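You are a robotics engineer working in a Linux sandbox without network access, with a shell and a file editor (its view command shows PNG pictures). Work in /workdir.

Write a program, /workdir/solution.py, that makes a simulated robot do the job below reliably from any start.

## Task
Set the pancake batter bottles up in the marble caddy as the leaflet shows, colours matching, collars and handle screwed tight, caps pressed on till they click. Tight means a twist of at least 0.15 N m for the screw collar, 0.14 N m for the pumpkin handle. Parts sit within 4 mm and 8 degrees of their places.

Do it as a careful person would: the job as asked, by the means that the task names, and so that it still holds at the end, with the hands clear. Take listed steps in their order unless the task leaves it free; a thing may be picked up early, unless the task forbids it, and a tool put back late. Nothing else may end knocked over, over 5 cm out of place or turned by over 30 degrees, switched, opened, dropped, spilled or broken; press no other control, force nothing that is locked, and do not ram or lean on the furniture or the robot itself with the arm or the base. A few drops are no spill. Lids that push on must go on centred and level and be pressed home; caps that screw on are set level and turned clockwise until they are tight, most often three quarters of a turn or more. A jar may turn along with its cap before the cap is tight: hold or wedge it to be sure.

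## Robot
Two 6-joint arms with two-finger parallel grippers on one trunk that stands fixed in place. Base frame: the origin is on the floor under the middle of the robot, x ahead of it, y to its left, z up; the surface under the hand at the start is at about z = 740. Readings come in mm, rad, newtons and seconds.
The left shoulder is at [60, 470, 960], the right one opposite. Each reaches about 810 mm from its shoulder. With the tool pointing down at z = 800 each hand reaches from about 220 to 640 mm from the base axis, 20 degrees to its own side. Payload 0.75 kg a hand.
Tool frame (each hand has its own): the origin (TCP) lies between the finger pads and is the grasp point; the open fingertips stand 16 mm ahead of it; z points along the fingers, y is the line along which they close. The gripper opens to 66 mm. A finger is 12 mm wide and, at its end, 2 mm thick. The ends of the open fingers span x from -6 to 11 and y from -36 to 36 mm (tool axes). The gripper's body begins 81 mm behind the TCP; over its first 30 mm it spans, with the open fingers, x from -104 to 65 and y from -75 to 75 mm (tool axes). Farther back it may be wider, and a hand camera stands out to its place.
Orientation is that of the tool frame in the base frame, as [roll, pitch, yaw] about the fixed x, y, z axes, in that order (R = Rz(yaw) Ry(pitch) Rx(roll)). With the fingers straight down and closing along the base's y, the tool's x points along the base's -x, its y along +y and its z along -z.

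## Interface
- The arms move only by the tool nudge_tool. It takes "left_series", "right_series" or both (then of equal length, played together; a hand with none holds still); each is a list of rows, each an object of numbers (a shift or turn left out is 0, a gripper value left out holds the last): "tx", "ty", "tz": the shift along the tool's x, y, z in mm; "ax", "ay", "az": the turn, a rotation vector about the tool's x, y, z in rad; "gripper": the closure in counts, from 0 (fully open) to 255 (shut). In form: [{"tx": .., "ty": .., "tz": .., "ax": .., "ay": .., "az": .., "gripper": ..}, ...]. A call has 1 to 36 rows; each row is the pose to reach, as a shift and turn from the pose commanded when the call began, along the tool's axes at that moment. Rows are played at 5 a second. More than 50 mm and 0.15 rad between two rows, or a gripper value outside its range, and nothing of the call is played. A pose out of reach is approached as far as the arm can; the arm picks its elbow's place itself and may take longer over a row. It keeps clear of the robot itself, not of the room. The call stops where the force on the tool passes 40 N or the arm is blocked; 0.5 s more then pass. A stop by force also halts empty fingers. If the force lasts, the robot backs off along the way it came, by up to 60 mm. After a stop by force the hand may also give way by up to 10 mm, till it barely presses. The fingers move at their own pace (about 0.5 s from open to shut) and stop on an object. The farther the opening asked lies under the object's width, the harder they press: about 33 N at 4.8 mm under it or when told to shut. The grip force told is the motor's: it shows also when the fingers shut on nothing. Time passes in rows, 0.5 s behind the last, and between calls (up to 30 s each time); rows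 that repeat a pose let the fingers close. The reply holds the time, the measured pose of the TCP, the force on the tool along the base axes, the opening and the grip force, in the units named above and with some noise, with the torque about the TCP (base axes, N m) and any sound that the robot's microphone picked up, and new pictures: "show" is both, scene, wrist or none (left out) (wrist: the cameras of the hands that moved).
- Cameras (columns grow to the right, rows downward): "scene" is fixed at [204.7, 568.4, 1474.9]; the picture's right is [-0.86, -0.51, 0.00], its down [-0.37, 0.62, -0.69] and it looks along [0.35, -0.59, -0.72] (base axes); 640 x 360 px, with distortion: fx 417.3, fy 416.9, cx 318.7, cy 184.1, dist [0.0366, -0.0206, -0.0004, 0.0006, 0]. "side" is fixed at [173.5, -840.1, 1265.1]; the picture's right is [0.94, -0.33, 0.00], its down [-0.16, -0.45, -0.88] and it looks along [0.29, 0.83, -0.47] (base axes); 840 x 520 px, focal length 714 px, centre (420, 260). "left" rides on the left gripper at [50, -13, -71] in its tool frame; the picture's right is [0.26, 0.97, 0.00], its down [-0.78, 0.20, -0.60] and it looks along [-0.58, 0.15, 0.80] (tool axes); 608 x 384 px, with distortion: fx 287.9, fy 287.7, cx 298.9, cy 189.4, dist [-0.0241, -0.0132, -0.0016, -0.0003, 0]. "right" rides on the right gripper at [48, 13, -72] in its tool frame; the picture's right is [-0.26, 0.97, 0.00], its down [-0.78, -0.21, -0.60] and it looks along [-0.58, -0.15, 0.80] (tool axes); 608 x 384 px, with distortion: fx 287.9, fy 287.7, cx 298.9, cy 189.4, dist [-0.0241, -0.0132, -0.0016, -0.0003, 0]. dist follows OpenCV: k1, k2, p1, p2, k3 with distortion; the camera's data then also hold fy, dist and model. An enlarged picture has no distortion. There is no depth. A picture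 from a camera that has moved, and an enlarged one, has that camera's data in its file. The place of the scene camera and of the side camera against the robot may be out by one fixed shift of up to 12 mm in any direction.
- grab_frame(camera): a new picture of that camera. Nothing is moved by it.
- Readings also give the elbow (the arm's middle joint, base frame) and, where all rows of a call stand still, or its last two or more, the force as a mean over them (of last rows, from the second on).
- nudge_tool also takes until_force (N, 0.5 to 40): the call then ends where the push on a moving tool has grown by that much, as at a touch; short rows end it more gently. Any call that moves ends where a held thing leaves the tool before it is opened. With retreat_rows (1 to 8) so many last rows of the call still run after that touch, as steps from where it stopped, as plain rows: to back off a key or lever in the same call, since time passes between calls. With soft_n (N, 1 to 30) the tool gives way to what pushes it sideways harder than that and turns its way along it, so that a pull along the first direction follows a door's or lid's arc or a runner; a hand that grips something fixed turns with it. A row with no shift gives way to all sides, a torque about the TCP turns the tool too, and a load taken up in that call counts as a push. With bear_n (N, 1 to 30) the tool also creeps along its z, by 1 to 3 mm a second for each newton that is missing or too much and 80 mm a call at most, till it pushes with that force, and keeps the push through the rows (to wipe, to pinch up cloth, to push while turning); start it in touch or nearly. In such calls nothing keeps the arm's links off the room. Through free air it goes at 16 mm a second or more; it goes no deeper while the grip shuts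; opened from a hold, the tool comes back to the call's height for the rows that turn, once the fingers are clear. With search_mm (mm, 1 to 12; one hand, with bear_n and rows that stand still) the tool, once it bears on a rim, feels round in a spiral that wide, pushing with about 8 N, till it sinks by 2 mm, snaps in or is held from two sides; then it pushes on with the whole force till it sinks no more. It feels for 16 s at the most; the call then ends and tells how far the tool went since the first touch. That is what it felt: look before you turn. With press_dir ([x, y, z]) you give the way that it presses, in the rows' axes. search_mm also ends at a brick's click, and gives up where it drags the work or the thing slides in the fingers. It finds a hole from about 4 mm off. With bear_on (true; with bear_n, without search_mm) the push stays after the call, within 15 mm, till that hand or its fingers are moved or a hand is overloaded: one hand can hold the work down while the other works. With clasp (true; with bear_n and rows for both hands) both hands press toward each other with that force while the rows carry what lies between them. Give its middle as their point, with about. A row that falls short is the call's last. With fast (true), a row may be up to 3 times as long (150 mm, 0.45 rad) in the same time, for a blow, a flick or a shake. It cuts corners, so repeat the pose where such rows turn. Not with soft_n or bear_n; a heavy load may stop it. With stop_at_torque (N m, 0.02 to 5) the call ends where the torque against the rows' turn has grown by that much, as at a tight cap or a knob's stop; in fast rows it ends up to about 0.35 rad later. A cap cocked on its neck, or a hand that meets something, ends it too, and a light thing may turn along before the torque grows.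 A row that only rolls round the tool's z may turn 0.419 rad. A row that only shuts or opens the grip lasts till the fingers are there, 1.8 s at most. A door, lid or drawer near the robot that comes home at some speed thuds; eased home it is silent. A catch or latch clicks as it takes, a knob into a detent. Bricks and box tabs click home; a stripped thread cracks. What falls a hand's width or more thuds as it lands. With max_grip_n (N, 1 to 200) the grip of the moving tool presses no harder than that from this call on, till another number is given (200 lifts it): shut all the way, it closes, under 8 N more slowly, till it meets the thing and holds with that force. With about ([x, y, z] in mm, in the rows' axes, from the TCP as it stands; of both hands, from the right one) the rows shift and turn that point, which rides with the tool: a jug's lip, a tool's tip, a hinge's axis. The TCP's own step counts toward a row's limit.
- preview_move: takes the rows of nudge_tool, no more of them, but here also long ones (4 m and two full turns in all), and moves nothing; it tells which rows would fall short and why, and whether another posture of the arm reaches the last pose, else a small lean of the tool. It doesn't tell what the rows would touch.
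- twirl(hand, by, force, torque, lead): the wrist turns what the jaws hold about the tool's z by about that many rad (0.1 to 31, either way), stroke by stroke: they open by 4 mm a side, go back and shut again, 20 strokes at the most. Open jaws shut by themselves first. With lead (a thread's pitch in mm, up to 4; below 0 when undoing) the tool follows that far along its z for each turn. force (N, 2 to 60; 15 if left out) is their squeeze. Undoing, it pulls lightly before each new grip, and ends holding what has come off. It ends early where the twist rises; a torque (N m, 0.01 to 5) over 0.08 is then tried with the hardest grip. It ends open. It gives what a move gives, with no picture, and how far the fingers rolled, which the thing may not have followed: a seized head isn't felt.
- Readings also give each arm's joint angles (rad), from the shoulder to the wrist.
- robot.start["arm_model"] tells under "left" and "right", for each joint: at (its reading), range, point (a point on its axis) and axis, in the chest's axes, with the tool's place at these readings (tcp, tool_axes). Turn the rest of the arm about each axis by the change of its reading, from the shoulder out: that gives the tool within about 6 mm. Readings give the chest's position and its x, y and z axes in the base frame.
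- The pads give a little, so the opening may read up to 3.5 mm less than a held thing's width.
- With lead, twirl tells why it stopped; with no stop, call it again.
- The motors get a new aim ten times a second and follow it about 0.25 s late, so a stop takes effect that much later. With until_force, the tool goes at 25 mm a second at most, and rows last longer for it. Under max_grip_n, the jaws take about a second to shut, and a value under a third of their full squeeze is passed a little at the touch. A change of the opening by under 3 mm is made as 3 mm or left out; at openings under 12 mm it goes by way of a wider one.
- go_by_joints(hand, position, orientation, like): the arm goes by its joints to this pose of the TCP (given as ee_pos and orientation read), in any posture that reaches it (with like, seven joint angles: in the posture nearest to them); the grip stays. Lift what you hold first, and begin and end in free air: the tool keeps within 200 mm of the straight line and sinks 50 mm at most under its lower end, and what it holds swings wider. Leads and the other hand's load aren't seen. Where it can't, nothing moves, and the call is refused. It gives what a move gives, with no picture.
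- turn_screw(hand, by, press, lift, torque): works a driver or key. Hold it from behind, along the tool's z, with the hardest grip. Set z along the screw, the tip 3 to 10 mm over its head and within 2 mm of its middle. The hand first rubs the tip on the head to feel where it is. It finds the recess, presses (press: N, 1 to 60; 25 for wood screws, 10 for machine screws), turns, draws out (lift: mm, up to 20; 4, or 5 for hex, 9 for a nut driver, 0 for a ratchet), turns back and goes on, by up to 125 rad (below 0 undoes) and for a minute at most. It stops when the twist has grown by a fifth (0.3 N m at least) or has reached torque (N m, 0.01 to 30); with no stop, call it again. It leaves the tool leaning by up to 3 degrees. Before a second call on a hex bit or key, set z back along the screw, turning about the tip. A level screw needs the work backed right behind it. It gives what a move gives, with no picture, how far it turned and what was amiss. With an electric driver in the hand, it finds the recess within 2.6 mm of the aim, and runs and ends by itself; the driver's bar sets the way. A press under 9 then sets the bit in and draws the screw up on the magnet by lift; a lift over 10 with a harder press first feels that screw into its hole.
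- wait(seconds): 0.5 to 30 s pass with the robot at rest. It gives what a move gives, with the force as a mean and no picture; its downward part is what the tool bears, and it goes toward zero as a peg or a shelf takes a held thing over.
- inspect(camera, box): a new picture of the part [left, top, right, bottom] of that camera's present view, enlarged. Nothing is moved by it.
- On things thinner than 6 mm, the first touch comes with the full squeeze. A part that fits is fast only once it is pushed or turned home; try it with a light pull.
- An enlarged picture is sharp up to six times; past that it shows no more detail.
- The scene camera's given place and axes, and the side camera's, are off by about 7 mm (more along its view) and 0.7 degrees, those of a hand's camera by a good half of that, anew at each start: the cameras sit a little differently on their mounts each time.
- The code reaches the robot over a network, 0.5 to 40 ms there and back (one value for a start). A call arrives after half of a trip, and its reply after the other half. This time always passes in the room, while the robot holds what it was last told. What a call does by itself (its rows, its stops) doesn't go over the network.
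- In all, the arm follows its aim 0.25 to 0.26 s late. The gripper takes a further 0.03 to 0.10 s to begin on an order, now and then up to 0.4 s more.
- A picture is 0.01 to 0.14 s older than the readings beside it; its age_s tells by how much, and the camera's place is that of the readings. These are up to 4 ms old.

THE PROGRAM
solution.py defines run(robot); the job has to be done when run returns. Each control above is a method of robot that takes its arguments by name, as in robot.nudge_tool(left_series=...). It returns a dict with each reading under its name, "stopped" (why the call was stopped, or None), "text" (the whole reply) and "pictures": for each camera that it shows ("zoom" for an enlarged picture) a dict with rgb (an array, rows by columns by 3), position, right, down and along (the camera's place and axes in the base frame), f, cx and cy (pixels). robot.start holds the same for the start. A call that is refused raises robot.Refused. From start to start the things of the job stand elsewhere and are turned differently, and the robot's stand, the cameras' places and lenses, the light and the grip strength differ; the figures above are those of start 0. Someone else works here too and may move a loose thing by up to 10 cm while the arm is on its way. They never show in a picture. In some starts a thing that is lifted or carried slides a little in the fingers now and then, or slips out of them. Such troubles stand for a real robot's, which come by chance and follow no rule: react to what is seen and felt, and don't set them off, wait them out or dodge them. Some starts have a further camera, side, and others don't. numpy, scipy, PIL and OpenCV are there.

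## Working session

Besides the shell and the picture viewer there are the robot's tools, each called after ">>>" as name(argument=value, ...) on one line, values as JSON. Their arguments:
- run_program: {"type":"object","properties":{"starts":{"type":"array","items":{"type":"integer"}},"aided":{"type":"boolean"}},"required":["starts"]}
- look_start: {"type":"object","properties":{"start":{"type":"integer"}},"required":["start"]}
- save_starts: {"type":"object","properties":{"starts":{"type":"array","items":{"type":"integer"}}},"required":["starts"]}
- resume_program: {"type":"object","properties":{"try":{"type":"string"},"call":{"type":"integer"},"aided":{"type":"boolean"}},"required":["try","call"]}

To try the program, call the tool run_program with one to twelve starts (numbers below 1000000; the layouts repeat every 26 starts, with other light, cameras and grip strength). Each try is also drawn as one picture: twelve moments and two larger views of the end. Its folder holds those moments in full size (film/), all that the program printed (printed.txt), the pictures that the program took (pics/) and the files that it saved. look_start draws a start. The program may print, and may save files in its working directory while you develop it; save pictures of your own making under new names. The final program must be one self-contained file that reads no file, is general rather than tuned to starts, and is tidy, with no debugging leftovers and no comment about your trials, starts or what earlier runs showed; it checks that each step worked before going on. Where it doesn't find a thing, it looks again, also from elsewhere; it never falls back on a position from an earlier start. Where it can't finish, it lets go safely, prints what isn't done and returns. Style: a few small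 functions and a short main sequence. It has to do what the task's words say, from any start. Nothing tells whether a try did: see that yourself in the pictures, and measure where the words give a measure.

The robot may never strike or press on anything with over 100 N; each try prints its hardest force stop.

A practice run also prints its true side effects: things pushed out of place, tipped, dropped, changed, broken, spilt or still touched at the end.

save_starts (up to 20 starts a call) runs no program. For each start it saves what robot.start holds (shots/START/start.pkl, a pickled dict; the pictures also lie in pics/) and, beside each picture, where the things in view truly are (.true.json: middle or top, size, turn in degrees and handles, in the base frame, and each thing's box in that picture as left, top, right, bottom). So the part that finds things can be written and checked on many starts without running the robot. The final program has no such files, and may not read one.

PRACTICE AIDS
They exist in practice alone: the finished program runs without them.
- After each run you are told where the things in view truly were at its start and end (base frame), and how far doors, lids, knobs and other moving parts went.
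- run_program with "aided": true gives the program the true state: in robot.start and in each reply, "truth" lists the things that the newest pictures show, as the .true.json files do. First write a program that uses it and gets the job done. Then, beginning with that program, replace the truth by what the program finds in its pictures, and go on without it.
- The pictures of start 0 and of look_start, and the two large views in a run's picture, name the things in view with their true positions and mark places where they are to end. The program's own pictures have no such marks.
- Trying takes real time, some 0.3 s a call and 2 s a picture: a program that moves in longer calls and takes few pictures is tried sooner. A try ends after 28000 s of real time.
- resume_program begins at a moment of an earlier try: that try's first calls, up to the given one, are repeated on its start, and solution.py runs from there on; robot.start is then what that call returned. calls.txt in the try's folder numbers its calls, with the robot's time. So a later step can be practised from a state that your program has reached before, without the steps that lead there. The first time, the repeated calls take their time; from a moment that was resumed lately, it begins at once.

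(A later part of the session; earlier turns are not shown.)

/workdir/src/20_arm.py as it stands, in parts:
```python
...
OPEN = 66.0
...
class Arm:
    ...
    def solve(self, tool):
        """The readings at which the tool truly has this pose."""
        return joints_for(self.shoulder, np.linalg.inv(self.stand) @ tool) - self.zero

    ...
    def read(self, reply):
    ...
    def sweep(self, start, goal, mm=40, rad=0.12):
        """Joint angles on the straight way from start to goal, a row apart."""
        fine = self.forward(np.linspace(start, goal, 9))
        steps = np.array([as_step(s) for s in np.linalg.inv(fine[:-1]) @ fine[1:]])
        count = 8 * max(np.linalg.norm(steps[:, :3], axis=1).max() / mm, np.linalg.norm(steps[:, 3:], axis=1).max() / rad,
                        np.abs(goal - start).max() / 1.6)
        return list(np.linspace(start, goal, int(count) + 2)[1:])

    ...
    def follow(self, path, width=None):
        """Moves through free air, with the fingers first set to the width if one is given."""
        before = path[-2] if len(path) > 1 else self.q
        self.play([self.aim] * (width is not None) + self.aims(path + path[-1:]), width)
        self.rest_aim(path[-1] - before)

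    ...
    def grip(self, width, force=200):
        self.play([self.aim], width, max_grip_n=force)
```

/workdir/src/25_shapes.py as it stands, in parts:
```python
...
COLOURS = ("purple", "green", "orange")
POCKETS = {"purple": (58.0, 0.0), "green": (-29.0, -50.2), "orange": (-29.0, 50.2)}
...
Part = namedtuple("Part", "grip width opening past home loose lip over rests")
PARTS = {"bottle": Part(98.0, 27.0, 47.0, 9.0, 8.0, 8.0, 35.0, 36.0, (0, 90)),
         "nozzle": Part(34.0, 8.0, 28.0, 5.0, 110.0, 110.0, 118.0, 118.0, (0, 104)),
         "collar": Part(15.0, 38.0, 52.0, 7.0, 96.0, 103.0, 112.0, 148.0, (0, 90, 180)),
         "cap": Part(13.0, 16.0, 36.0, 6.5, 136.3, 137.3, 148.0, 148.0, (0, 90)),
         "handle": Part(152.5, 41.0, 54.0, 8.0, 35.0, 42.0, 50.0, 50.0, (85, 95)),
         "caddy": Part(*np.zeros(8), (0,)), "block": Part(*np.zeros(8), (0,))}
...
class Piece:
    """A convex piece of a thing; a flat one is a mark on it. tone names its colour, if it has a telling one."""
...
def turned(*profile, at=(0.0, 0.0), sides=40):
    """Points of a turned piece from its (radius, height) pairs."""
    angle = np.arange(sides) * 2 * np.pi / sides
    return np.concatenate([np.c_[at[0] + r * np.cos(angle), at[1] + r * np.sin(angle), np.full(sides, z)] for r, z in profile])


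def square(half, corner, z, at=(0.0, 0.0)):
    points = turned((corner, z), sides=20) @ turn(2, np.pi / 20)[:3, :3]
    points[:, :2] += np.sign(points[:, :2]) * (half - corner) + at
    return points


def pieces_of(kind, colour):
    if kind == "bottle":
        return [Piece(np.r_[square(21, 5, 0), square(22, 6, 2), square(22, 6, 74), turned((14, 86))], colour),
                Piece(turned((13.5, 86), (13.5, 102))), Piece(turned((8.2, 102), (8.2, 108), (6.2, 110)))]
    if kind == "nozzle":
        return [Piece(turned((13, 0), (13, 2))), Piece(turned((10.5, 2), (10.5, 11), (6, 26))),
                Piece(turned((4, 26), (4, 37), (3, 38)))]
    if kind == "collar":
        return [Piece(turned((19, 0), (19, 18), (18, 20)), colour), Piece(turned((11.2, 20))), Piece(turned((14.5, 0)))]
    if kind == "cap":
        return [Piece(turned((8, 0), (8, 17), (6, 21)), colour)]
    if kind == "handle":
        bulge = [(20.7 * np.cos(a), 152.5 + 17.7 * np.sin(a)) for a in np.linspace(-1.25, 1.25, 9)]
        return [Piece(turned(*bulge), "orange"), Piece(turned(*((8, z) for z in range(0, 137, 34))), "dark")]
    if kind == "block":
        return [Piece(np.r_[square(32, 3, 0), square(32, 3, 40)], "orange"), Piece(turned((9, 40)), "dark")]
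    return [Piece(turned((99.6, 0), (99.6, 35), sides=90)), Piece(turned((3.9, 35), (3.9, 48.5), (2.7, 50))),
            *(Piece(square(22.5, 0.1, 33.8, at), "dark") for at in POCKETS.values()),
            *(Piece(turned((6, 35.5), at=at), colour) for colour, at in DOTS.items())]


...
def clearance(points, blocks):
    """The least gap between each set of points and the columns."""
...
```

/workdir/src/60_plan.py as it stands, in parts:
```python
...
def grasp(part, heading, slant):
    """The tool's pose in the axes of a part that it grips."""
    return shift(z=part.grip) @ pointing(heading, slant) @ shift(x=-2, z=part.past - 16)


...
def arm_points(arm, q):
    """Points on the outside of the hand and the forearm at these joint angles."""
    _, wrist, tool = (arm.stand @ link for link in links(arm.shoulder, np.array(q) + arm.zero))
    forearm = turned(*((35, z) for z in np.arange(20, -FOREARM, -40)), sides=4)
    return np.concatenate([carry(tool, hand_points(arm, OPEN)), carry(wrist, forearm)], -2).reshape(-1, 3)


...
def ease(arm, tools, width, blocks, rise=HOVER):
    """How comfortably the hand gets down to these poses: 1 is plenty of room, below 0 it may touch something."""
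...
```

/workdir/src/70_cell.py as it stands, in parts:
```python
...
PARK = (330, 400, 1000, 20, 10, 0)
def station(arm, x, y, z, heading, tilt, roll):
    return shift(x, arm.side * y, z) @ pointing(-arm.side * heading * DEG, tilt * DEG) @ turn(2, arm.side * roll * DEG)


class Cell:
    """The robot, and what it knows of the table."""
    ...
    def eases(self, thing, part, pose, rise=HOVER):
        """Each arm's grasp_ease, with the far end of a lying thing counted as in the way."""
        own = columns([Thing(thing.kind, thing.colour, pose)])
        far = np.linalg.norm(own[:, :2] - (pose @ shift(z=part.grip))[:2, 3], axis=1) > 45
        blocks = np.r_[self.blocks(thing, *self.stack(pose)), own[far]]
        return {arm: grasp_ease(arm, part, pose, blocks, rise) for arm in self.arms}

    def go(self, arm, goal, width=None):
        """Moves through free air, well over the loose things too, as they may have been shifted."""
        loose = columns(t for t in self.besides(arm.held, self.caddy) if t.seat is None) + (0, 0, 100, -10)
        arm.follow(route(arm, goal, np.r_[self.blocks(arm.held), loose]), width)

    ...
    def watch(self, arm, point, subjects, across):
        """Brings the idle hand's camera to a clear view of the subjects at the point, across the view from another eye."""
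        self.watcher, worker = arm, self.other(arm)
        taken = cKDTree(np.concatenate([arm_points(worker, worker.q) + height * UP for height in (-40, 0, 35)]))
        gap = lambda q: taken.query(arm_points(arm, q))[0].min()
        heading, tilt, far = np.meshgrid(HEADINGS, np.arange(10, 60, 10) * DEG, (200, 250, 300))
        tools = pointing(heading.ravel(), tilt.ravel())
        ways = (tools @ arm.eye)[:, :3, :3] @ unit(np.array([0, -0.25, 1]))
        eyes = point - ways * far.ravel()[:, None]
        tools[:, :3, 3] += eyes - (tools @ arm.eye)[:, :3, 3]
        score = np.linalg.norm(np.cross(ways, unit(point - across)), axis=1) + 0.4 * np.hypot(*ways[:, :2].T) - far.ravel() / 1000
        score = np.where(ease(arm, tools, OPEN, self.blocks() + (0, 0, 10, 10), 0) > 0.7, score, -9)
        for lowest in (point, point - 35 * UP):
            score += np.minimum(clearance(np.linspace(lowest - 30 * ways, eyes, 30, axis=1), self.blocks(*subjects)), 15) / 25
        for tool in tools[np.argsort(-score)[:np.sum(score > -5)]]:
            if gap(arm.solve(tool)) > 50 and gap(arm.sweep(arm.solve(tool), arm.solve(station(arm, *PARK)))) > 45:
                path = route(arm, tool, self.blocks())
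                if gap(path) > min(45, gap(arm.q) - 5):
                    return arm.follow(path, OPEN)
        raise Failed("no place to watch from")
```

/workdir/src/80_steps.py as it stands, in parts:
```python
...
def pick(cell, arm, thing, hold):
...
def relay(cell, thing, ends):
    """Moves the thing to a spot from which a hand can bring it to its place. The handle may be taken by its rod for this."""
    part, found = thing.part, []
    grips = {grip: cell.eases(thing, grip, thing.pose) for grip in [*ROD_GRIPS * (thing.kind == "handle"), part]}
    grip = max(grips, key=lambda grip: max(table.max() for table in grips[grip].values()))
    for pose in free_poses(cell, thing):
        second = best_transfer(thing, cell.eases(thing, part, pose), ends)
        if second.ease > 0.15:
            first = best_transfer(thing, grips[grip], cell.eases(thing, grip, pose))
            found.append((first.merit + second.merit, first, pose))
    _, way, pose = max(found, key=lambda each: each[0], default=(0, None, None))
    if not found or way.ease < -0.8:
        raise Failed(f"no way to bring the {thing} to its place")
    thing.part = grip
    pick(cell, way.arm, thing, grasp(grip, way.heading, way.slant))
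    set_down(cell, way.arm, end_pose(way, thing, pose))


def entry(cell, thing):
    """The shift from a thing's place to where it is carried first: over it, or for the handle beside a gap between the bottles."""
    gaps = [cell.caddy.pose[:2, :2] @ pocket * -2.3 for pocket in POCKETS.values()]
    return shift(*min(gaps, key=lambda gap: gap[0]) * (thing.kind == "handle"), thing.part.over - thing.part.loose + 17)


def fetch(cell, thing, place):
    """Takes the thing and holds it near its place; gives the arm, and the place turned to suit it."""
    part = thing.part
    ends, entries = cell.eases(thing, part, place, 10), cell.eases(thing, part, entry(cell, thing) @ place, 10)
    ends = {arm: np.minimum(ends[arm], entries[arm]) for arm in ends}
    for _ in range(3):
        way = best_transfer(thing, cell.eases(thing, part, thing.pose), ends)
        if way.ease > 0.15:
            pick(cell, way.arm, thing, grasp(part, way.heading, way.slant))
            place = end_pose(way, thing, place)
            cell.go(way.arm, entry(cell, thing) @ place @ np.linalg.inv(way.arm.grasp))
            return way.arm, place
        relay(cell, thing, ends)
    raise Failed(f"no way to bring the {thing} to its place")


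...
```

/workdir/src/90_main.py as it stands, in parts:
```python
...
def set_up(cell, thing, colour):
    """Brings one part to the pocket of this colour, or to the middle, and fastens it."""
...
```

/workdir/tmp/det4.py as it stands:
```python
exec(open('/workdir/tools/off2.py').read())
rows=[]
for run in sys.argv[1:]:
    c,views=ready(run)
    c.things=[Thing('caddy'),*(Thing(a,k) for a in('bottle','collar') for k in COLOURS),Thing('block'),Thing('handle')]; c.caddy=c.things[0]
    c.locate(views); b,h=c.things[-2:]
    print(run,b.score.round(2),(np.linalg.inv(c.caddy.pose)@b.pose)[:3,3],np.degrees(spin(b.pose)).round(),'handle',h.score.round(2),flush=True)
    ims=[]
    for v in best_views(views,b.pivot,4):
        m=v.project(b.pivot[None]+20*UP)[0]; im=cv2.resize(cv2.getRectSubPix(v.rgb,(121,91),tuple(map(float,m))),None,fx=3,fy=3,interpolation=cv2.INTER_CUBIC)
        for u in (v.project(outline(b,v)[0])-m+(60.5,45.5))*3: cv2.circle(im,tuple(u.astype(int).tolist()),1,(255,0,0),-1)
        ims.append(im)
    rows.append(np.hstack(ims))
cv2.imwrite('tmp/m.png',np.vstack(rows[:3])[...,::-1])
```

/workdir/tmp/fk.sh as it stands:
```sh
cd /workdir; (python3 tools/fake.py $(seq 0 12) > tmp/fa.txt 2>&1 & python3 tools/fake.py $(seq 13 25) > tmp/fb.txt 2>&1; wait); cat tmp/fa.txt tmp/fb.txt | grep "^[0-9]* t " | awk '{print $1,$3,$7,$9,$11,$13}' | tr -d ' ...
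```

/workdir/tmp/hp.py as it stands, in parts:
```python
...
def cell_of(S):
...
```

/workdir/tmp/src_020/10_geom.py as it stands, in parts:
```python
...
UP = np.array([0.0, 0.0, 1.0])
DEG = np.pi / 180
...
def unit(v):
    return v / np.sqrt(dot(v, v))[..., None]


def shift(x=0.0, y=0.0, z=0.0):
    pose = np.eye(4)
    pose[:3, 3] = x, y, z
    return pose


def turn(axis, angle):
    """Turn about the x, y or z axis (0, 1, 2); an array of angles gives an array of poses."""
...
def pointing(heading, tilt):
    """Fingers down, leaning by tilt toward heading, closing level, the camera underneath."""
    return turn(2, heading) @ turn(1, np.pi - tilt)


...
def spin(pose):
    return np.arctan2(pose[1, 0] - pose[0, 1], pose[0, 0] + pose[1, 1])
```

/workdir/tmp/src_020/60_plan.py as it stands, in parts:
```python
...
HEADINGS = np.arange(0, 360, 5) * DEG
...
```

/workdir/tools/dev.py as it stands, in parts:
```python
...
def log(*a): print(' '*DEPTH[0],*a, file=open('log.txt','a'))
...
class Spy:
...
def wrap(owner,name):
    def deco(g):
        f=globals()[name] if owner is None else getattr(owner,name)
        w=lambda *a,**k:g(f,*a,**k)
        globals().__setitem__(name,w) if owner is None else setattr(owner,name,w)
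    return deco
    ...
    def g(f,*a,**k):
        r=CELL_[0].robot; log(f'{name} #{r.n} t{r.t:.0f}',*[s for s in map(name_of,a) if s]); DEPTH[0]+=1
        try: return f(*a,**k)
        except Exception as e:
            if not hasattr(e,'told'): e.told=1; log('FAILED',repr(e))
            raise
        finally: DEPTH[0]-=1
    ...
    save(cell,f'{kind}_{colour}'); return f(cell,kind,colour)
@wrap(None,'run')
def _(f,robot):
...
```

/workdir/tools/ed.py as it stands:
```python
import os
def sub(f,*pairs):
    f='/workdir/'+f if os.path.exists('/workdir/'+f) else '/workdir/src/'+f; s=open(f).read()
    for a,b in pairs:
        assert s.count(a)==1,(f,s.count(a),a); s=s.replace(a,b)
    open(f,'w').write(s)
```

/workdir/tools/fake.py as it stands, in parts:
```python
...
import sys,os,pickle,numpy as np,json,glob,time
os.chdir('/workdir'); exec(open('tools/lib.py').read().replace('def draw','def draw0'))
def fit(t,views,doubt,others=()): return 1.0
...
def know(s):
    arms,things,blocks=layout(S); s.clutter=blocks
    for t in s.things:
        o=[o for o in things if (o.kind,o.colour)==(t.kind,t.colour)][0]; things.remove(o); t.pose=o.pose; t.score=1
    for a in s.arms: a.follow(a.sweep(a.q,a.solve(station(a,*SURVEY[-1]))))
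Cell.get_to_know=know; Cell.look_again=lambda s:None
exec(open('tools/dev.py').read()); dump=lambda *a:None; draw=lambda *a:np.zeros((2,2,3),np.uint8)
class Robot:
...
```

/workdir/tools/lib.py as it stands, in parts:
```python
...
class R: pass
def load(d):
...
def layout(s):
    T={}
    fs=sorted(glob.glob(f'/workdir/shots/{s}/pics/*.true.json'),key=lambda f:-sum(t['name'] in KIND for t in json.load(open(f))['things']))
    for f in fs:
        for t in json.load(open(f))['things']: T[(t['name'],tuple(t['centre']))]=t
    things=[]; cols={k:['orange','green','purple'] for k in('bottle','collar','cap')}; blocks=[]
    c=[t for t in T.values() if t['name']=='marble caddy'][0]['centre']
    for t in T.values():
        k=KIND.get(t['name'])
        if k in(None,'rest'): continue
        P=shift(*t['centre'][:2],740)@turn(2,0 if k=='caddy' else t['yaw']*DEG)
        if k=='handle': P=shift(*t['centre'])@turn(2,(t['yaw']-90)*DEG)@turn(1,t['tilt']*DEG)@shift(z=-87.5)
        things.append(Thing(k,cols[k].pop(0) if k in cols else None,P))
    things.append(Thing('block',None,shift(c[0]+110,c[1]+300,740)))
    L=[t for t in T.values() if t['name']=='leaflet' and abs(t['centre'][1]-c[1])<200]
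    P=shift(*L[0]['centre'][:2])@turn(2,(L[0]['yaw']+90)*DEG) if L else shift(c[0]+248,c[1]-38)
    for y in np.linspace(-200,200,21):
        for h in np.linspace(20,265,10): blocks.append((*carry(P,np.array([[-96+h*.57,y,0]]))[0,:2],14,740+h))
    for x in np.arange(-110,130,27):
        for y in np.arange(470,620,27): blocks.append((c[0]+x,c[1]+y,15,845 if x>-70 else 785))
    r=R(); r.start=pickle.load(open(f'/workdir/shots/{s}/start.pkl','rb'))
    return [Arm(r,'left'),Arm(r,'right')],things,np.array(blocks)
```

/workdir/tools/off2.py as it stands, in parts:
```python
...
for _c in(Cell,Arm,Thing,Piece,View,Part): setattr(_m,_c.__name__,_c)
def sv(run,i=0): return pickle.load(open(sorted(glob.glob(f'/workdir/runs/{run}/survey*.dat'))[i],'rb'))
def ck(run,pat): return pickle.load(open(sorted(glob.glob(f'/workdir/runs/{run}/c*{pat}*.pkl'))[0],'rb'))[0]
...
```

View /workdir/tmp/m.png

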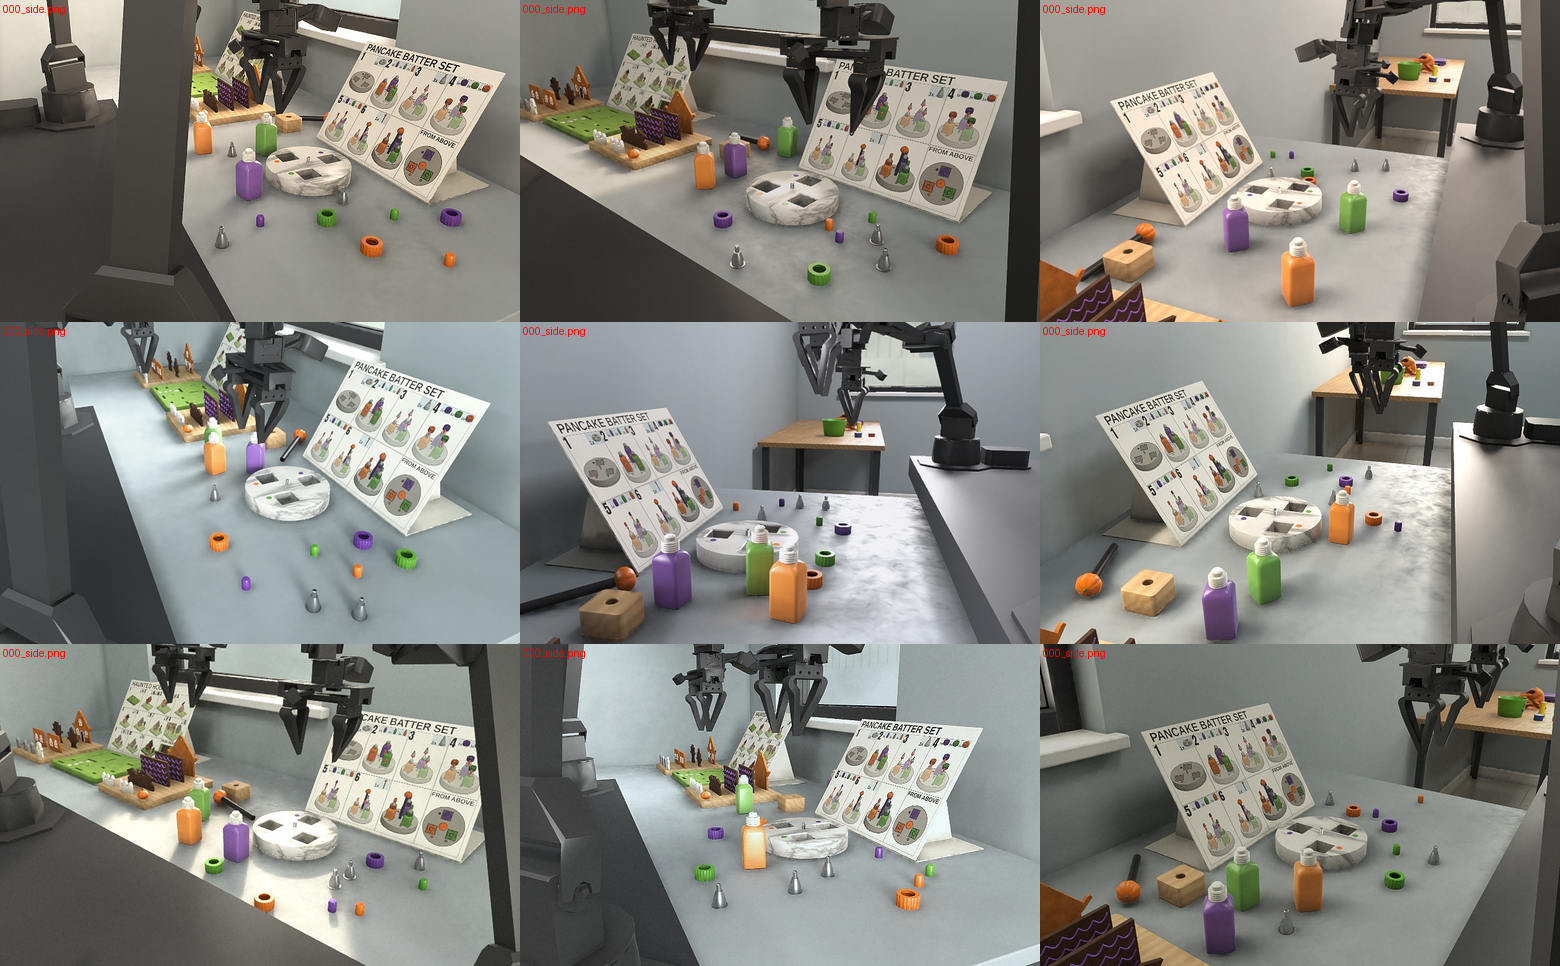

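```bash
cd /workdir; python3 - <<'E'
exec(open('tools/ed.py').read())
sub('tools/off2.py',("def sv(run","_m.Part=type('Part',(tuple,),{'__new__':lambda c,*a:Part(*a) if len(a)==len(Part._fields) else PARTS['caddy']})\ndef sv(run"))
E
rm tmp/m.png; python3 tmp/det4.py 020_start{1,8,9,0,4,5,6,11}
```

```text
020_start1 0.83 [110.37 300.04  -0.92] 90.0 handle 0.62
020_start8 0.89 [145.45 340.52  -2.68] 86.0 handle 0.88
020_start9 0.74 [110.32 300.11  -0.58] 0.0 handle 0.73
020_start0 0.85 [110.03 299.57  -0.45] 91.0 handle 0.96
020_start4 0.82 [110.15 299.52  -1.6 ] 90.0 handle 0.94
020_start5 0.84 [111.22 300.07  -1.43] -1.0 handle 0.82
020_start6 0.79 [110.75 299.61  -1.38] -1.0 handle 0.84
020_start11 0.87 [111.07 299.8   -1.58] -1.0 handle 0.89
```

View /workdir/tmp/m.png

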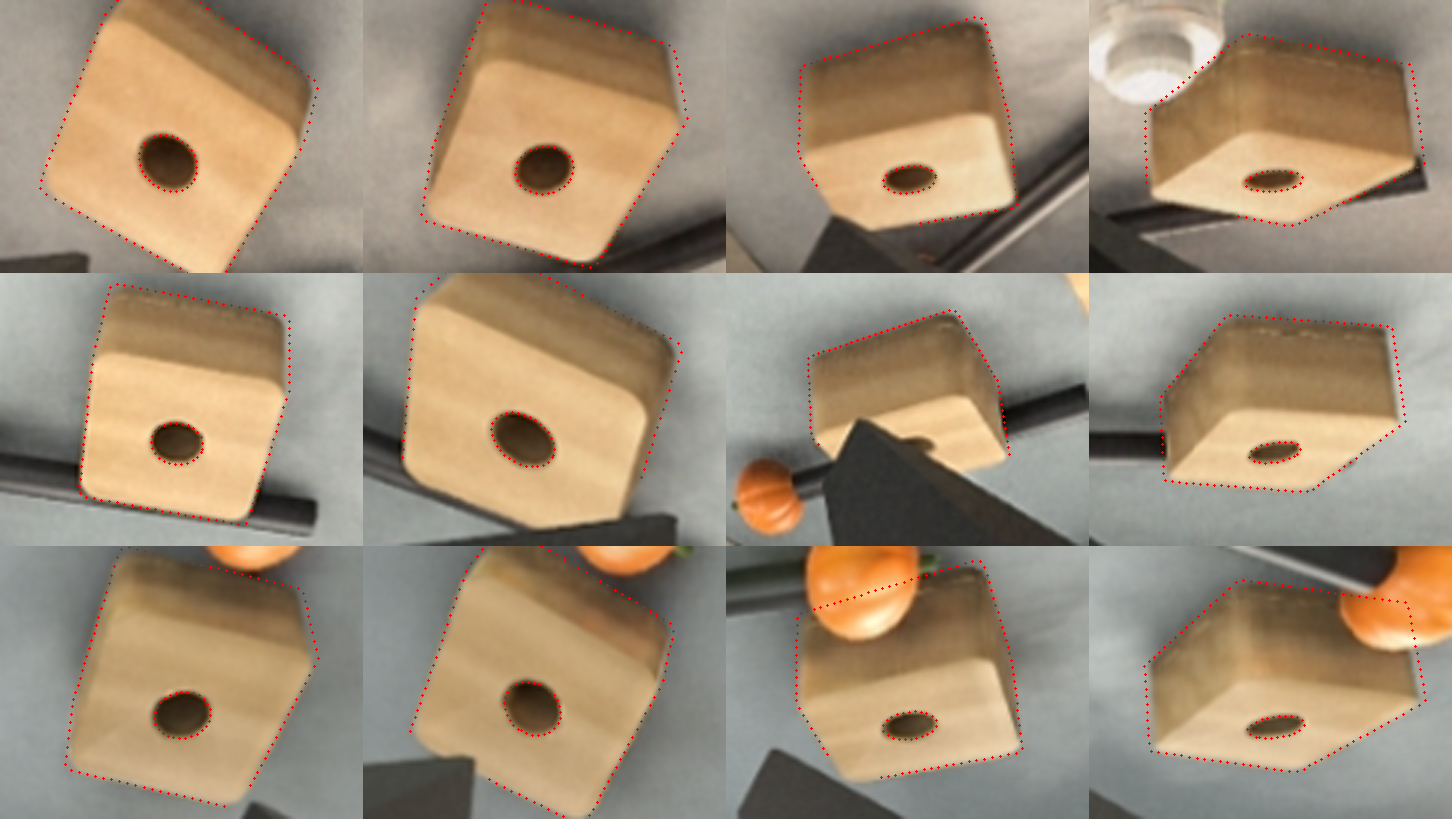

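```bash
cd /workdir; python3 - <<'E'
exec(open('tools/ed.py').read())
sub('25_shapes.py',('square(32, 3, 0), square(32, 3, 40)], "orange"), Piece(turned((9, 40))','square(32, 5, 0), square(32, 5, 40)], "orange"), Piece(turned((8.5, 40))'))
sub('tools/lib.py',("shift(c[0]+110,c[1]+300,740)","shift(c[0]+110+35*(s==8),c[1]+300+40*(s==8),740)"))
E
time bash tmp/fk.sh; tail -3 tmp/fa.txt; grep -A60 "set_up.*handle" tmp/fake1/log.txt | grep -v "settle\|fit\|off" | cut -c1-150 | head -40
```

```text
0 754 0 0 0 0|1 834 2 0 0 0|2 804 1 0 0 0|3 908 5 0 0 0|4 775 0 0 0 0|5 804 2 0 0 0|6 752 1 0 0 0|7 770 0 0 0 0|8 783 1 0 0 0|9 800 2 0 0 0|10 758 0 0 0 0|11 806 1 0 0 0|12 759 0 0 0 0|13 864 2 0 0 0|14 754 1 0 0 0|15 426 5 4 0 0|16 811 2 0 0 0|17 741 0 0 0 0|18 769 1 0 0 0|19 747 0 0 0 0|20 776 1 0 0 0|21 760 0 0 0 0|22 805 2 0 2 0|23 762 0 0 0 0|24 805 2 0 0 0|25 742 0 0 0 0|
      4 tmp/fake15/log.txt:   FAILED Failed('no way to bring the purple collar to its place')
10 t 758 cpu 14 {'relay': 0, 'FAILED': 0, 'LIMIT': 0, 'NEAR': 0}
11 t 806 cpu 19 {'relay': 1, 'FAILED': 0, 'LIMIT': 0, 'NEAR': 0}
12 t 759 cpu 15 {'relay': 0, 'FAILED': 0, 'LIMIT': 0, 'NEAR': 0}
 set_up #589 t685 handle
  relay #589 t685 handle
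   pick #589 t685 left handle [-11.  -2.  53.]
      grip [709.2 437.6 765.6] F [0. 0. 0.] T [0. 0. 0.] -0.00 w 15.0 0.0
   way [left ease 0.41 slant 110 h 10>10]
   set_down #605 t706 left [233.  43. 748.]
    let_go #611 t718 left handle
  pick #614 t721 left handle [ -4.   0. 160.]
     grip [345.1 154.7 768.1] F [0. 0. 0.] T [0. 0. 0.] -0.00 w 40.0 0.0
  way [left ease 0.92 slant 45 h 0>0]
  seat #629 t743 left [540.  90. 782.]
   watch az -76 el 18 far 200
   watch az -106 el 18 far 300
   watch az -86 el 18 far 300
   watch az -86 el 28 far 299
   watch az -86 el 18 far 300
     lower [538.3  92.3 780.6] F [0. 0. 0.] T [0. 0. 0.] -0.00 w 40.0 0.0
   watch az -86 el 28 far 299
  let_go #658 t777 left handle
  check #661 t780 left handle [540.  90. 782.] 42.00
   watch az -86 el 18 far 300
  screw #667 t786 handle
   stroke left 20.0 [355.  70.]
     stroke [540.1  91.  945.5] F [0. 0. 0.] T [0. 0. 0.] -0.00 w 40.0 0.0
     stroke [540.1  91.2 944.8] F [0. 0. 0.] T [0. 0. 0.] -0.00 w 40.0 0.0
      ! 677 nudge_tool torque []
     stroke [540.   91.3 944.3] F [0. 0. 0.] T [0. 0. 0.] -0.00 w 40.0 0.0
     stroke [539.8  90.6 938.7] F [0. 0. 0.] T [0. 0. 0.] -0.00 w 40.0 0.0
     stroke [539.8  90.7 938.7] F [0. 0. 0.] T [0.  0.  0.3] 0.30 w 40.0 0.0
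   let_go #680 t814 left handle
  watch az -171 el 18 far 301
  check #684 t822 left handle [540.  90. 782.] 35.00
   watch az -171 el 18 far 301
 withdraw #690 t829
 == saved c0693_end t 834 cpu 50
real	5m55.767s
user	10m59.638s
sys	0m4.162s
```

```bash
cd /workdir; for s in 3 13 15 22; do echo "-- $s"; grep -A0 "relay\|NEAR" tmp/fake$s/log.txt | cut -c1-100 | head -5; done; for s in $(seq 0 25); do echo -n "$s: "; awk '/set_up.*handle/{on=1} on && /way|pick/' tmp/fake$s/log.txt | sed 's/.*pick.*\[\(.*\)\]/g(\1)/; s/.*way //; s/ease //; s/slant /s/; s/  */ /g' | tr '\n' ' '; echo; done; cat > tmp/t1.py <<'E'
__name__='x'; exec(open('/workdir/tmp/hp.py').read())
arms,things,blocks=layout(15); r=R(); r.start=pickle.load(open(f'/workdir/shots/15/start.pkl','rb')); c=Cell(r); c.clutter=blocks
for t in c.things:
    o=[o for o in things if (o.kind,o.colour)==(t.kind,t.colour)][0]; things.remove(o); t.pose=o.pose
t=[t for t in c.things if str(t)=='purple collar'][0]; print(t.pose[:3,3],c.caddy.pose[:3,3],[e.max() for e in c.eases(t,t.part,t.pose).values()])
c.clutter=blocks[:0]; print([e.max() for e in c.eases(t,t.part,t.pose).values()])
E
python3 tmp/t1.py
```

```text
-- 3
  relay #274 t285 orange collar
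--
  relay #424 t484 purple collar
--
  relay #518 t593 purple cap
-- 13
  relay #412 t474 purple collar
--
  relay #494 t578 purple cap
-- 15
  relay #361 t418 purple collar
--
  relay #364 t423 purple collar
--
  relay #366 t425 purple collar
-- 22
  relay #439 t513 purple cap
--
  relay #573 t662 handle
0: g( -4. 0. 160.) [left 0.92 s45 h 0>275] 
1: g(-11. -2. 53.) [left 0.41 s110 h 10>10] g( -4. 0. 160.) [left 0.92 s45 h 0>0] 
2: g(-10. 1. 116.) [left 1.03 s95 h 355>0] g( -4. 0. 160.) [left 0.92 s45 h 355>300] 
3: g( -8. 0. 155.) [left 1.08 s-60 h 180>180] g( -4. 0. 160.) [left 0.92 s45 h 0>0] 
4: g( -4. -0. 160.) [left 0.92 s45 h 5>275] 
5: g( -9. -5. 103.) [left 0.20 s85 h 30>0] g( -4. -2. 160.) [left 0.92 s45 h 30>0] 
6: g(-11. 0. 88.) [left 1.08 s85 h 0>0] g( -4. 0. 160.) [left 0.92 s45 h 0>275] 
7: g( -4. -1. 160.) [right 0.82 s45 h 10>20] 
8: g( -7. -6. 120.) [left -0.08 s70 h 40>0] g( -3. -3. 160.) [left 0.92 s45 h 40>275] 
9: g(-11. 0. 88.) [left 1.06 s85 h 0>0] g( -4. 0. 160.) [left 0.92 s45 h 0>0] 
10: g( -4. 0. 160.) [left 0.92 s45 h 355>275] 
11: g( -5. 0. 159.) [left 0.52 s55 h 0>320] 
12: g( -4. -1. 160.) [left 0.68 s45 h 15>0] 
13: g( -5. -1. 159.) [left 0.45 s55 h 15>0] 
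14: g( -7. 0. 156.) [left 0.48 s-50 h 180>180] g( -4. 0. 160.) [left 0.92 s45 h 0>300] 
15: 
16: g(-12. 0. 43.) [left 1.10 s85 h 0>0] g( -4. 0. 160.) [left 0.92 s45 h 0>0] 
17: g( -4. 0. 160.) [left 0.92 s45 h 0>275] 
18: g( -5. 0. 159.) [left 0.65 s50 h 0>0] 
19: g( -4. 0. 160.) [left 0.92 s45 h 0>275] 
20: g(-10. 3. 50.) [left 0.38 s-105 h 165>180] g( -4. 1. 160.) [left 0.92 s45 h 345>275] 
21: g( -4. 0. 160.) [left 0.92 s45 h 0>0] 
22: g( -8. -4. 121.) [left 0.36 s65 h 25>0] g( -4. -2. 160.) [left 0.92 s45 h 25>0] 
23: g( -4. 0. 160.) [left 0.92 s45 h 355>275] 
24: g( -5. 2. 159.) [left -0.36 s55 h 335>0] g( -4. 2. 160.) [left 0.92 s45 h 335>0] 
25: g( -6. 2. 158.) [left 0.30 s60 h 340>0] 
[ 716. -348.  740.] [ 540. -110.  740.] [np.float64(-9.0), np.float64(-0.8057742543509031)]
[np.float64(-9.0), np.float64(0.7492796834603386)]
```

```bash
cd /workdir; grep -B6 -A2 NEAR tmp/fake22/log.txt | cut -c1-120 | head -14; python3 - <<'E'
exec(open('tools/ed.py').read())
sub('80_steps.py',
 ('grip = max(grips, key=lambda grip: max(table.max() for table in grips[grip].values()))','grip = max(grips, key=lambda grip: min(np.max(list(grips[grip].values())), 0.9) - abs(grip.grip - 100) / 500)'),
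 ('''    part = thing.part
    ends, entries = cell.eases(thing, part, place, 10), cell.eases(thing, part, entry(cell, thing) @ place, 10)
    ends = {arm: np.minimum(ends[arm], entries[arm]) for arm in ends}
''','''    part, outside = thing.part, entry(cell, thing) @ place
    ends, entries = (cell.eases(thing, part, pose, 10) for pose in (place, outside))
    in_view = (outside - place)[:2, 3] @ (place @ turn(2, HEADINGS))[:, :2, 0].T / 40
    ends = {arm: np.minimum(ends[arm], entries[arm]).clip(None, 3.4 + in_view) for arm in ends}
'''),
 ('cell.go(way.arm, entry(cell, thing) @ place @','cell.go(way.arm, entry(cell, thing) @ place @'))
sub('tools/dev.py',("@wrap(None,'run')","""if os.path.exists('/workdir/tmp/only'):
    STEPS=[s for s in STEPS if s[0] in open('/workdir/tmp/only').read().split()]
@wrap(None,'run')"""))
sub('tools/fake.py',("    for a in s.arms: a.follow(","""    if 'HANDLE' in os.environ:
        n=0; del STEPS[:-1]
        for t in s.things:
            if t.kind in('caddy','handle','block'): continue
            col=t.colour or COLOURS[n]; n+=t.colour is None; t.seat=shift(*POCKETS[col],t.part.home); t.pose=s.caddy.pose@t.seat
    for a in s.arms: a.follow("""))
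E
time HANDLE=1 bash tmp/fk.sh;  for s in $(seq 0 25); do echo -n "$s: "; awk '/set_up.*handle/{on=1} on && /way|pick|watch|stroke [lr]/' tmp/fake$s/log.txt | sed 's/.*pick.*\[\(.*\)\]/g(\1)/; s/.*way //; s/ease //; s/slant /s/; s/watch az//; s/ el /\//; s/far.*//; s/  */ /g' | tr -d '\n'; echo; done
```

```text
0 126 0 0 0 0|1 168 1 0 0 0|2 154 1 0 0 0|3 155 1 0 0 0|4 131 0 0 0 0|5 166 1 0 0 0|6 158 1 0 0 0|7 135 0 0 0 0|8 152 1 0 0 0|9 168 1 0 0 0|10 129 0 0 0 0|11 136 0 0 0 0|12 128 0 0 0 0|13 127 0 0 0 0|14 153 1 0 0 0|15 122 0 0 0 0|16 166 1 0 0 0|17 126 0 0 0 0|18 124 0 0 0 0|19 126 0 0 0 0|20 155 1 0 0 0|21 119 0 0 0 0|22 166 1 0 0 0|23 138 0 0 0 0|24 160 1 0 0 0|25 137 0 0 0 0|
0: g( -4. 0. 160.)[left 0.92 s45 h 0>275] -116/18  -171/18  -171/18  169/18  -171/18  169/18  -171/18  stroke right 40.0 [160. 70.] 171/18  -174/18 
1: g(-11. -2. 53.)[left 0.41 s110 h 10>10]g( -4. 0. 160.)[left 0.92 s45 h 0>255] -151/18  -76/18  -171/18  -172/38  179/18  -172/38  179/18  stroke left 20.0 [100. 70.] -171/18  -171/18 
2: g(-10. 1. 102.)[left 1.03 s90 h 355>0]g( -4. 0. 160.)[left 0.92 s45 h 355>300] -106/18  -161/18  -171/18  174/18  -171/18  174/18  -171/18  stroke right 30.0 [125. 70.] 171/18  -179/18 
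3: g( -9. 0. 105.)[left 1.05 s70 h 0>0]g( -4. 0. 160.)[left 0.92 s45 h 0>275] -111/18  -166/18  -171/18  -167/38  -176/18  -167/38  -176/18  stroke left 35.0 [80. 70.] -171/18  -171/18 
4: g( -4. -0. 160.)[left 0.92 s45 h 5>275] -116/18  -171/18  -171/18  169/18  -171/18  169/18  -171/18  stroke right 40.0 [165. 70.] 171/18  -174/18 
5: g( -9. -5. 103.)[left 0.20 s85 h 30>0]g( -4. -2. 160.)[left 0.92 s45 h 30>255] -151/18  -76/18  -171/18  -172/38  -176/18  -172/38  179/18  stroke left 20.0 [130. 70.] -171/18  -171/18 
6: g(-10. 0. 102.)[left 1.08 s90 h 0>0]g( -4. 0. 160.)[left 0.92 s45 h 0>275] -116/18  -171/18  -171/18  169/18  -171/18  169/18  -171/18  stroke right 40.0 [160. 70.] 171/18  -174/18 
7: g( -4. -1. 160.)[right 0.82 s45 h 10>45] 91/18  146/18  171/18  -179/18  171/18  -179/18  171/18  stroke left 35.0 [310. 70.] -171/18  -171/18 
8: g( -7. -6. 120.)[left -0.08 s70 h 40>0]g( -3. -3. 160.)[left 0.92 s45 h 40>275] -116/18  -171/18  -171/18  169/18  -171/18  169/18  -171/18  stroke right 40.0 [200. 70.] 171/18  -174/18 
9: g(-10. 0. 96.)[left 1.06 s-100 h 180>180]g( -4. 0. 160.)[left 0.92 s45 h 0>255] -151/18  -76/18  -171/18  -172/38  -176/18  -172/38  -176/18  stroke left 20.0 [100. 70.] -171/18  -171/18 
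10: g( -4. 0. 160.)[left 0.92 s45 h 355>275] -116/18  -171/18  -171/18  169/18  -171/18  169/18  -171/18  stroke right 40.0 [155. 70.] 171/18  -174/18 
11: g( -5. 0. 159.)[left 0.52 s55 h 0>320] -91/18  -126/18  -171/18  179/18  -171/18  179/18  -171/18  stroke right 45.0 [105. 70.] 171/18  -174/18 
12: g( -4. -1. 160.)[left 0.68 s45 h 15>265] -151/18  -86/18  -171/18  169/28  -171/18  169/28  -171/18  stroke left 35.0 [95. 70.] -171/18  -171/18 
13: g( -5. -1. 159.)[left 0.45 s55 h 15>35] -66/18  -96/18  -86/18  -86/18  -86/18  -86/28  -86/18  stroke left 20.0 [335. 70.] -171/18  -171/18 
14: g( -7. 0. 156.)[left 0.48 s-50 h 180>180]g( -4. 0. 160.)[left 0.92 s45 h 0>300] -106/18  -161/18  -171/18  174/18  -171/18  174/18  -171/18  stroke right 30.0 [130. 70.] 171/18  -179/18 
15: g( -5. 0. 159.)[left 0.52 s55 h 355>310] -101/18  -156/18  -171/18  179/18  -171/18  174/18  -171/18  stroke right 20.0 [105. 70.] 171/18  171/28 
16: g(-10. 0. 95.)[left 1.09 s-105 h 180>180]g( -4. 0. 160.)[left 0.92 s45 h 0>255] -151/18  -76/18  -171/18  -172/38  -176/18  -172/38  -176/18  stroke left 20.0 [100. 70.] -171/18  -171/18 
17: g( -4. 0. 160.)[left 0.92 s45 h 0>275] -116/18  -171/18  -171/18  169/18  -171/18  169/18  -171/18  stroke right 40.0 [160. 70.] 171/18  -174/18 
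18: g( -5. 0. 159.)[left 0.65 s50 h 0>270] -151/18  -86/18  -171/18  169/18  -171/18  169/18  -171/18  stroke right 40.0 [165. 70.] 171/18  -174/18 
19: g( -4. 0. 160.)[left 0.92 s45 h 0>275] -116/18  -171/18  -171/18  169/18  -171/18  169/18  -171/18  stroke right 40.0 [160. 70.] 171/18  -174/18 
20: g(-10. 3. 50.)[left 0.38 s-105 h 165>180]g( -4. 1. 160.)[left 0.92 s45 h 345>275] -116/18  -171/18  -171/18  169/18  -171/18  169/18  -171/18  stroke right 40.0 [145. 70.] 171/18  -174/18 
21: g( -4. 0. 160.)[left 0.92 s45 h 0>265] -151/18  -86/18  -171/18  169/28  -171/18  169/28  -171/18  stroke left 35.0 [80. 70.] -171/18  -171/18 
22: g( -7. -3. 108.)[left 0.36 s55 h 25>0]g( -4. -2. 160.)[left 0.92 s45 h 25>255] -151/18  -76/18  -171/18  -172/38  179/18  -172/38  179/18  stroke left 20.0 [125. 70.] -171/18  -171/18 
23: g( -4. 0. 160.)[left 0.92 s45 h 355>275] -116/18  -171/18  -171/18  169/18  -171/18  169/18  -171/18  stroke right 40.0 [155. 70.] 171/18  -174/18 
24: g( -6. 4. 122.)[left -0.40 s55 h 325>0]g( -3. 2. 160.)[left 0.92 s45 h 325>255] -151/18  -76/18  -171/18  -172/38  179/18  -172/38  179/18  stroke left 20.0 [425. 70.] -171/18  -171/18 
25: g( -6. 2. 158.)[left 0.30 s60 h 340>265] -151/18  -91/18  -171/18  169/18  -171/18  -173/48  174/18  stroke right 40.0 [150. 70.] 171/18  -174/18 
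real	3m27.829s
user	5m54.869s
sys	0m7.254s
```

```bash
cd /workdir; python3 - <<'E'
exec(open('tools/ed.py').read())
sub('80_steps.py',
 ('''    part, outside = thing.part, entry(cell, thing) @ place
    ends, entries = (cell.eases(thing, part, pose, 10) for pose in (place, outside))
    in_view = (outside - place)[:2, 3] @ (place @ turn(2, HEADINGS))[:, :2, 0].T / 40
    ends = {arm: np.minimum(ends[arm], entries[arm]).clip(None, 3.4 + in_view) for arm in ends}
''','''    part = thing.part
    ends, entries = (cell.eases(thing, part, pose, 10) for pose in (place, entry(cell, thing) @ place))
    for arm in cell.arms:
        from_own_side = -1.5 * arm.side * np.sin(spin(place) + HEADINGS) if thing.kind == "handle" else None
        ends[arm] = np.minimum(ends[arm], entries[arm].clip(None, from_own_side))
'''))
sub('70_cell.py',
 ('score = np.linalg.norm(np.cross(ways, unit(point - across)), axis=1) + 0.4 * np.hypot(*ways[:, :2].T) - far.ravel() / 1000','score = np.linalg.norm(np.cross(ways, unit(point - across)), axis=1) + 0.3 * np.hypot(*ways[:, :2].T) - far.ravel() / 1500'),
 ('score += np.minimum(clearance(np.linspace(lowest - 30 * ways, eyes, 30, axis=1), self.blocks(*subjects)), 15) / 25','score += 0.45 * np.tanh(clearance(np.linspace(lowest - 30 * ways, eyes, 30, axis=1), self.blocks(*subjects)) / 7)'))
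E
cat > tmp/hs.sh <<'E'
for s in $@; do echo -n "$s: "; awk '/set_up.*handle/{on=1} on && /way|pick|watch|stroke [lr]|FAIL|NEAR|LIMIT/' tmp/fake$s/log.txt | sed 's/.*pick.*\[\(.*\)\]/g(\1)/; s/.*way //; s/ease //; s/slant /s/; s/watch az//; s/ el /\//; s/far.*//; s/  */ /g' | tr -d '\n'; echo; done
E
(HANDLE=1 python3 tools/fake.py 0 1 7 >/dev/null & HANDLE=1 python3 tools/fake.py 11 13 15 25 >/dev/null; wait); bash tmp/hs.sh 0 1 7 11 13 15 25; echo handle > tmp/only; tools/build.sh tools/dev.py
```

```text
0: g( -4. 0. 160.)[left 0.92 s45 h 0>275] -116/18  -176/18  -171/18  -86/18  -171/18  -86/18  -171/18  stroke right 40.0 [160. 70.] 171/18  -174/18 
1: g(-11. -2. 53.)[left 0.41 s110 h 10>10]g( -4. 0. 160.)[left 0.92 s45 h 0>255] -151/18  -76/18  -176/18  -86/18  -176/18  -86/18  -171/19  stroke left 20.0 [100. 70.] -171/18  -161/28 
7: g( -4. -1. 160.)[right 0.82 s45 h 10>40] 86/18  121/18  81/18  82/38  81/18  82/38  81/18  stroke left 35.0 [315. 70.] -81/18  -81/28 
11: g( -5. 0. 159.)[left 0.52 s55 h 0>320] -91/18  -126/18  -171/18  179/18  -161/18  -86/18  -86/28  stroke right 45.0 [105. 70.] 171/18  176/28 
13: g( -5. -1. 159.)[left 0.45 s55 h 15>250] -161/18  -91/18  -176/18  -86/18  -171/19  -86/18  -171/19  stroke left 20.0 [120. 70.] -171/19  -161/18 
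15: g( -5. 0. 159.)[left 0.52 s55 h 355>310] -101/18  -156/18  -76/28  -78/48  -81/18  -78/48  -81/18  stroke right 20.0 [105. 70.] 166/18  176/18 
25: g( -6. 2. 158.)[left 0.30 s60 h 340>265] -151/18  -81/18  -171/18  -86/18  -171/18  -86/18  -171/18  stroke right 40.0 [150. 70.] 171/18  -174/18 
```

```bash
cd /workdir; cat > tmp/t2.py <<'E'
__name__='x'; exec(open('/workdir/tmp/hp.py').read())
for S,w,h,sl in((15,0,310,55),(7,1,40,45),(11,0,320,55)):
    c=cell_of(S); worker,arm=c.arms[w],c.arms[1-w]; H=[t for t in c.things if t.kind=='handle'][0]
    worker.q=worker.solve(c.caddy.pose@shift(z=56)@grasp(H.part,h*DEG,sl*DEG)); point=c.caddy.pose[:3,3]+55*UP
    taken = cKDTree(np.concatenate([arm_points(worker, worker.q) + height * UP for height in (-40, 0, 35)])); gap = lambda q: taken.query(arm_points(arm, q))[0].min()
    for hd in (-10,0,10):
      out=[]
      for tilt in (10,20,30,40,50):
        for far in (200,250,300):
            T=pointing(hd*DEG,tilt*DEG); way=(T@arm.eye)[:3,:3]@unit(np.array([0,-.25,1])); T[:3,3]+=point-way*far-(T@arm.eye)[:3,3]
            e=ease(arm,T[None],OPEN,c.blocks()+(0,0,10,10),0)[0]
            if e>0.3: out.append(f't{tilt}f{far}:{e:.1f}/{gap(arm.solve(T)):.0f}/{gap(arm.sweep(arm.solve(T), arm.solve(station(arm, *PARK)))):.0f}')
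      print(S,hd,*out)
E
python3 tmp/t2.py
```

```text
15 -10 t10f250:1.1/2/2 t10f300:1.1/2/3 t20f250:1.1/2/2 t20f300:1.1/3/5 t30f250:1.1/5/5 t30f300:1.1/8/7 t40f200:0.5/4/4 t40f250:1.1/4/6 t40f300:1.1/27/13 t50f200:0.7/7/4 t50f250:1.1/16/10 t50f300:1.1/64/12
15 0 t10f250:1.1/4/3 t10f300:1.1/4/2 t20f250:1.1/5/3 t20f300:1.2/5/6 t30f200:0.5/3/3 t30f250:1.1/6/6 t30f300:1.2/14/13 t40f200:0.7/3/3 t40f250:1.1/8/9 t40f300:1.1/30/23 t50f200:1.1/5/9 t50f250:1.1/19/15 t50f300:1.1/69/44
15 10 t10f250:1.1/3/3 t10f300:1.1/2/6 t20f250:1.1/4/1 t20f300:1.2/4/13 t30f250:1.1/9/4 t30f300:1.1/16/12 t40f200:0.5/7/8 t40f250:1.1/5/9 t40f300:1.1/39/45 t50f200:0.9/8/15 t50f250:1.1/34/38 t50f300:1.1/77/68
7 -10 t10f250:0.8/3/4 t10f300:0.9/3/3 t20f250:1.1/6/4 t20f300:1.1/12/5 t30f250:1.1/6/5 t30f300:1.2/19/12 t40f200:0.5/5/5 t40f250:1.1/8/12 t40f300:1.1/34/25 t50f200:0.9/10/5 t50f250:1.1/30/22 t50f300:1.1/73/54
7 0 t20f250:1.1/5/4 t20f300:1.1/3/6 t30f200:0.6/4/5 t30f250:1.1/8/5 t30f300:1.1/20/10 t40f200:0.7/5/5 t40f250:1.1/10/5 t40f300:1.1/32/11 t50f200:1.1/11/3 t50f250:1.1/28/4 t50f300:1.1/71/28
7 10 t20f250:0.9/3/3 t20f300:0.8/3/4 t30f250:1.1/5/2 t30f300:1.1/10/5 t40f200:0.5/6/5 t40f250:1.1/7/2 t40f300:1.1/23/3 t50f200:0.7/7/3 t50f250:1.1/28/3 t50f300:1.1/55/12
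11 -10 t30f250:1.1/3/2 t30f300:1.1/6/5 t40f200:0.5/6/4 t40f250:1.1/4/5 t40f300:1.1/12/8 t50f200:0.7/2/3 t50f250:1.1/16/5 t50f300:1.1/37/11
11 0 t20f250:1.1/3/4 t20f300:1.1/3/6 t30f200:0.5/3/3 t30f250:1.1/5/4 t30f300:1.1/10/13 t40f200:0.7/4/3 t40f250:1.1/4/8 t40f300:1.1/27/24 t50f200:1.1/7/2 t50f250:1.1/16/14 t50f300:1.1/63/32
11 10 t20f250:1.1/5/5 t20f300:1.1/5/6 t30f250:1.1/5/5 t30f300:1.1/14/18 t40f200:0.5/3/3 t40f250:1.1/8/12 t40f300:1.1/30/38 t50f200:0.9/5/11 t50f250:1.1/19/24 t50f300:1.1/69/56
```

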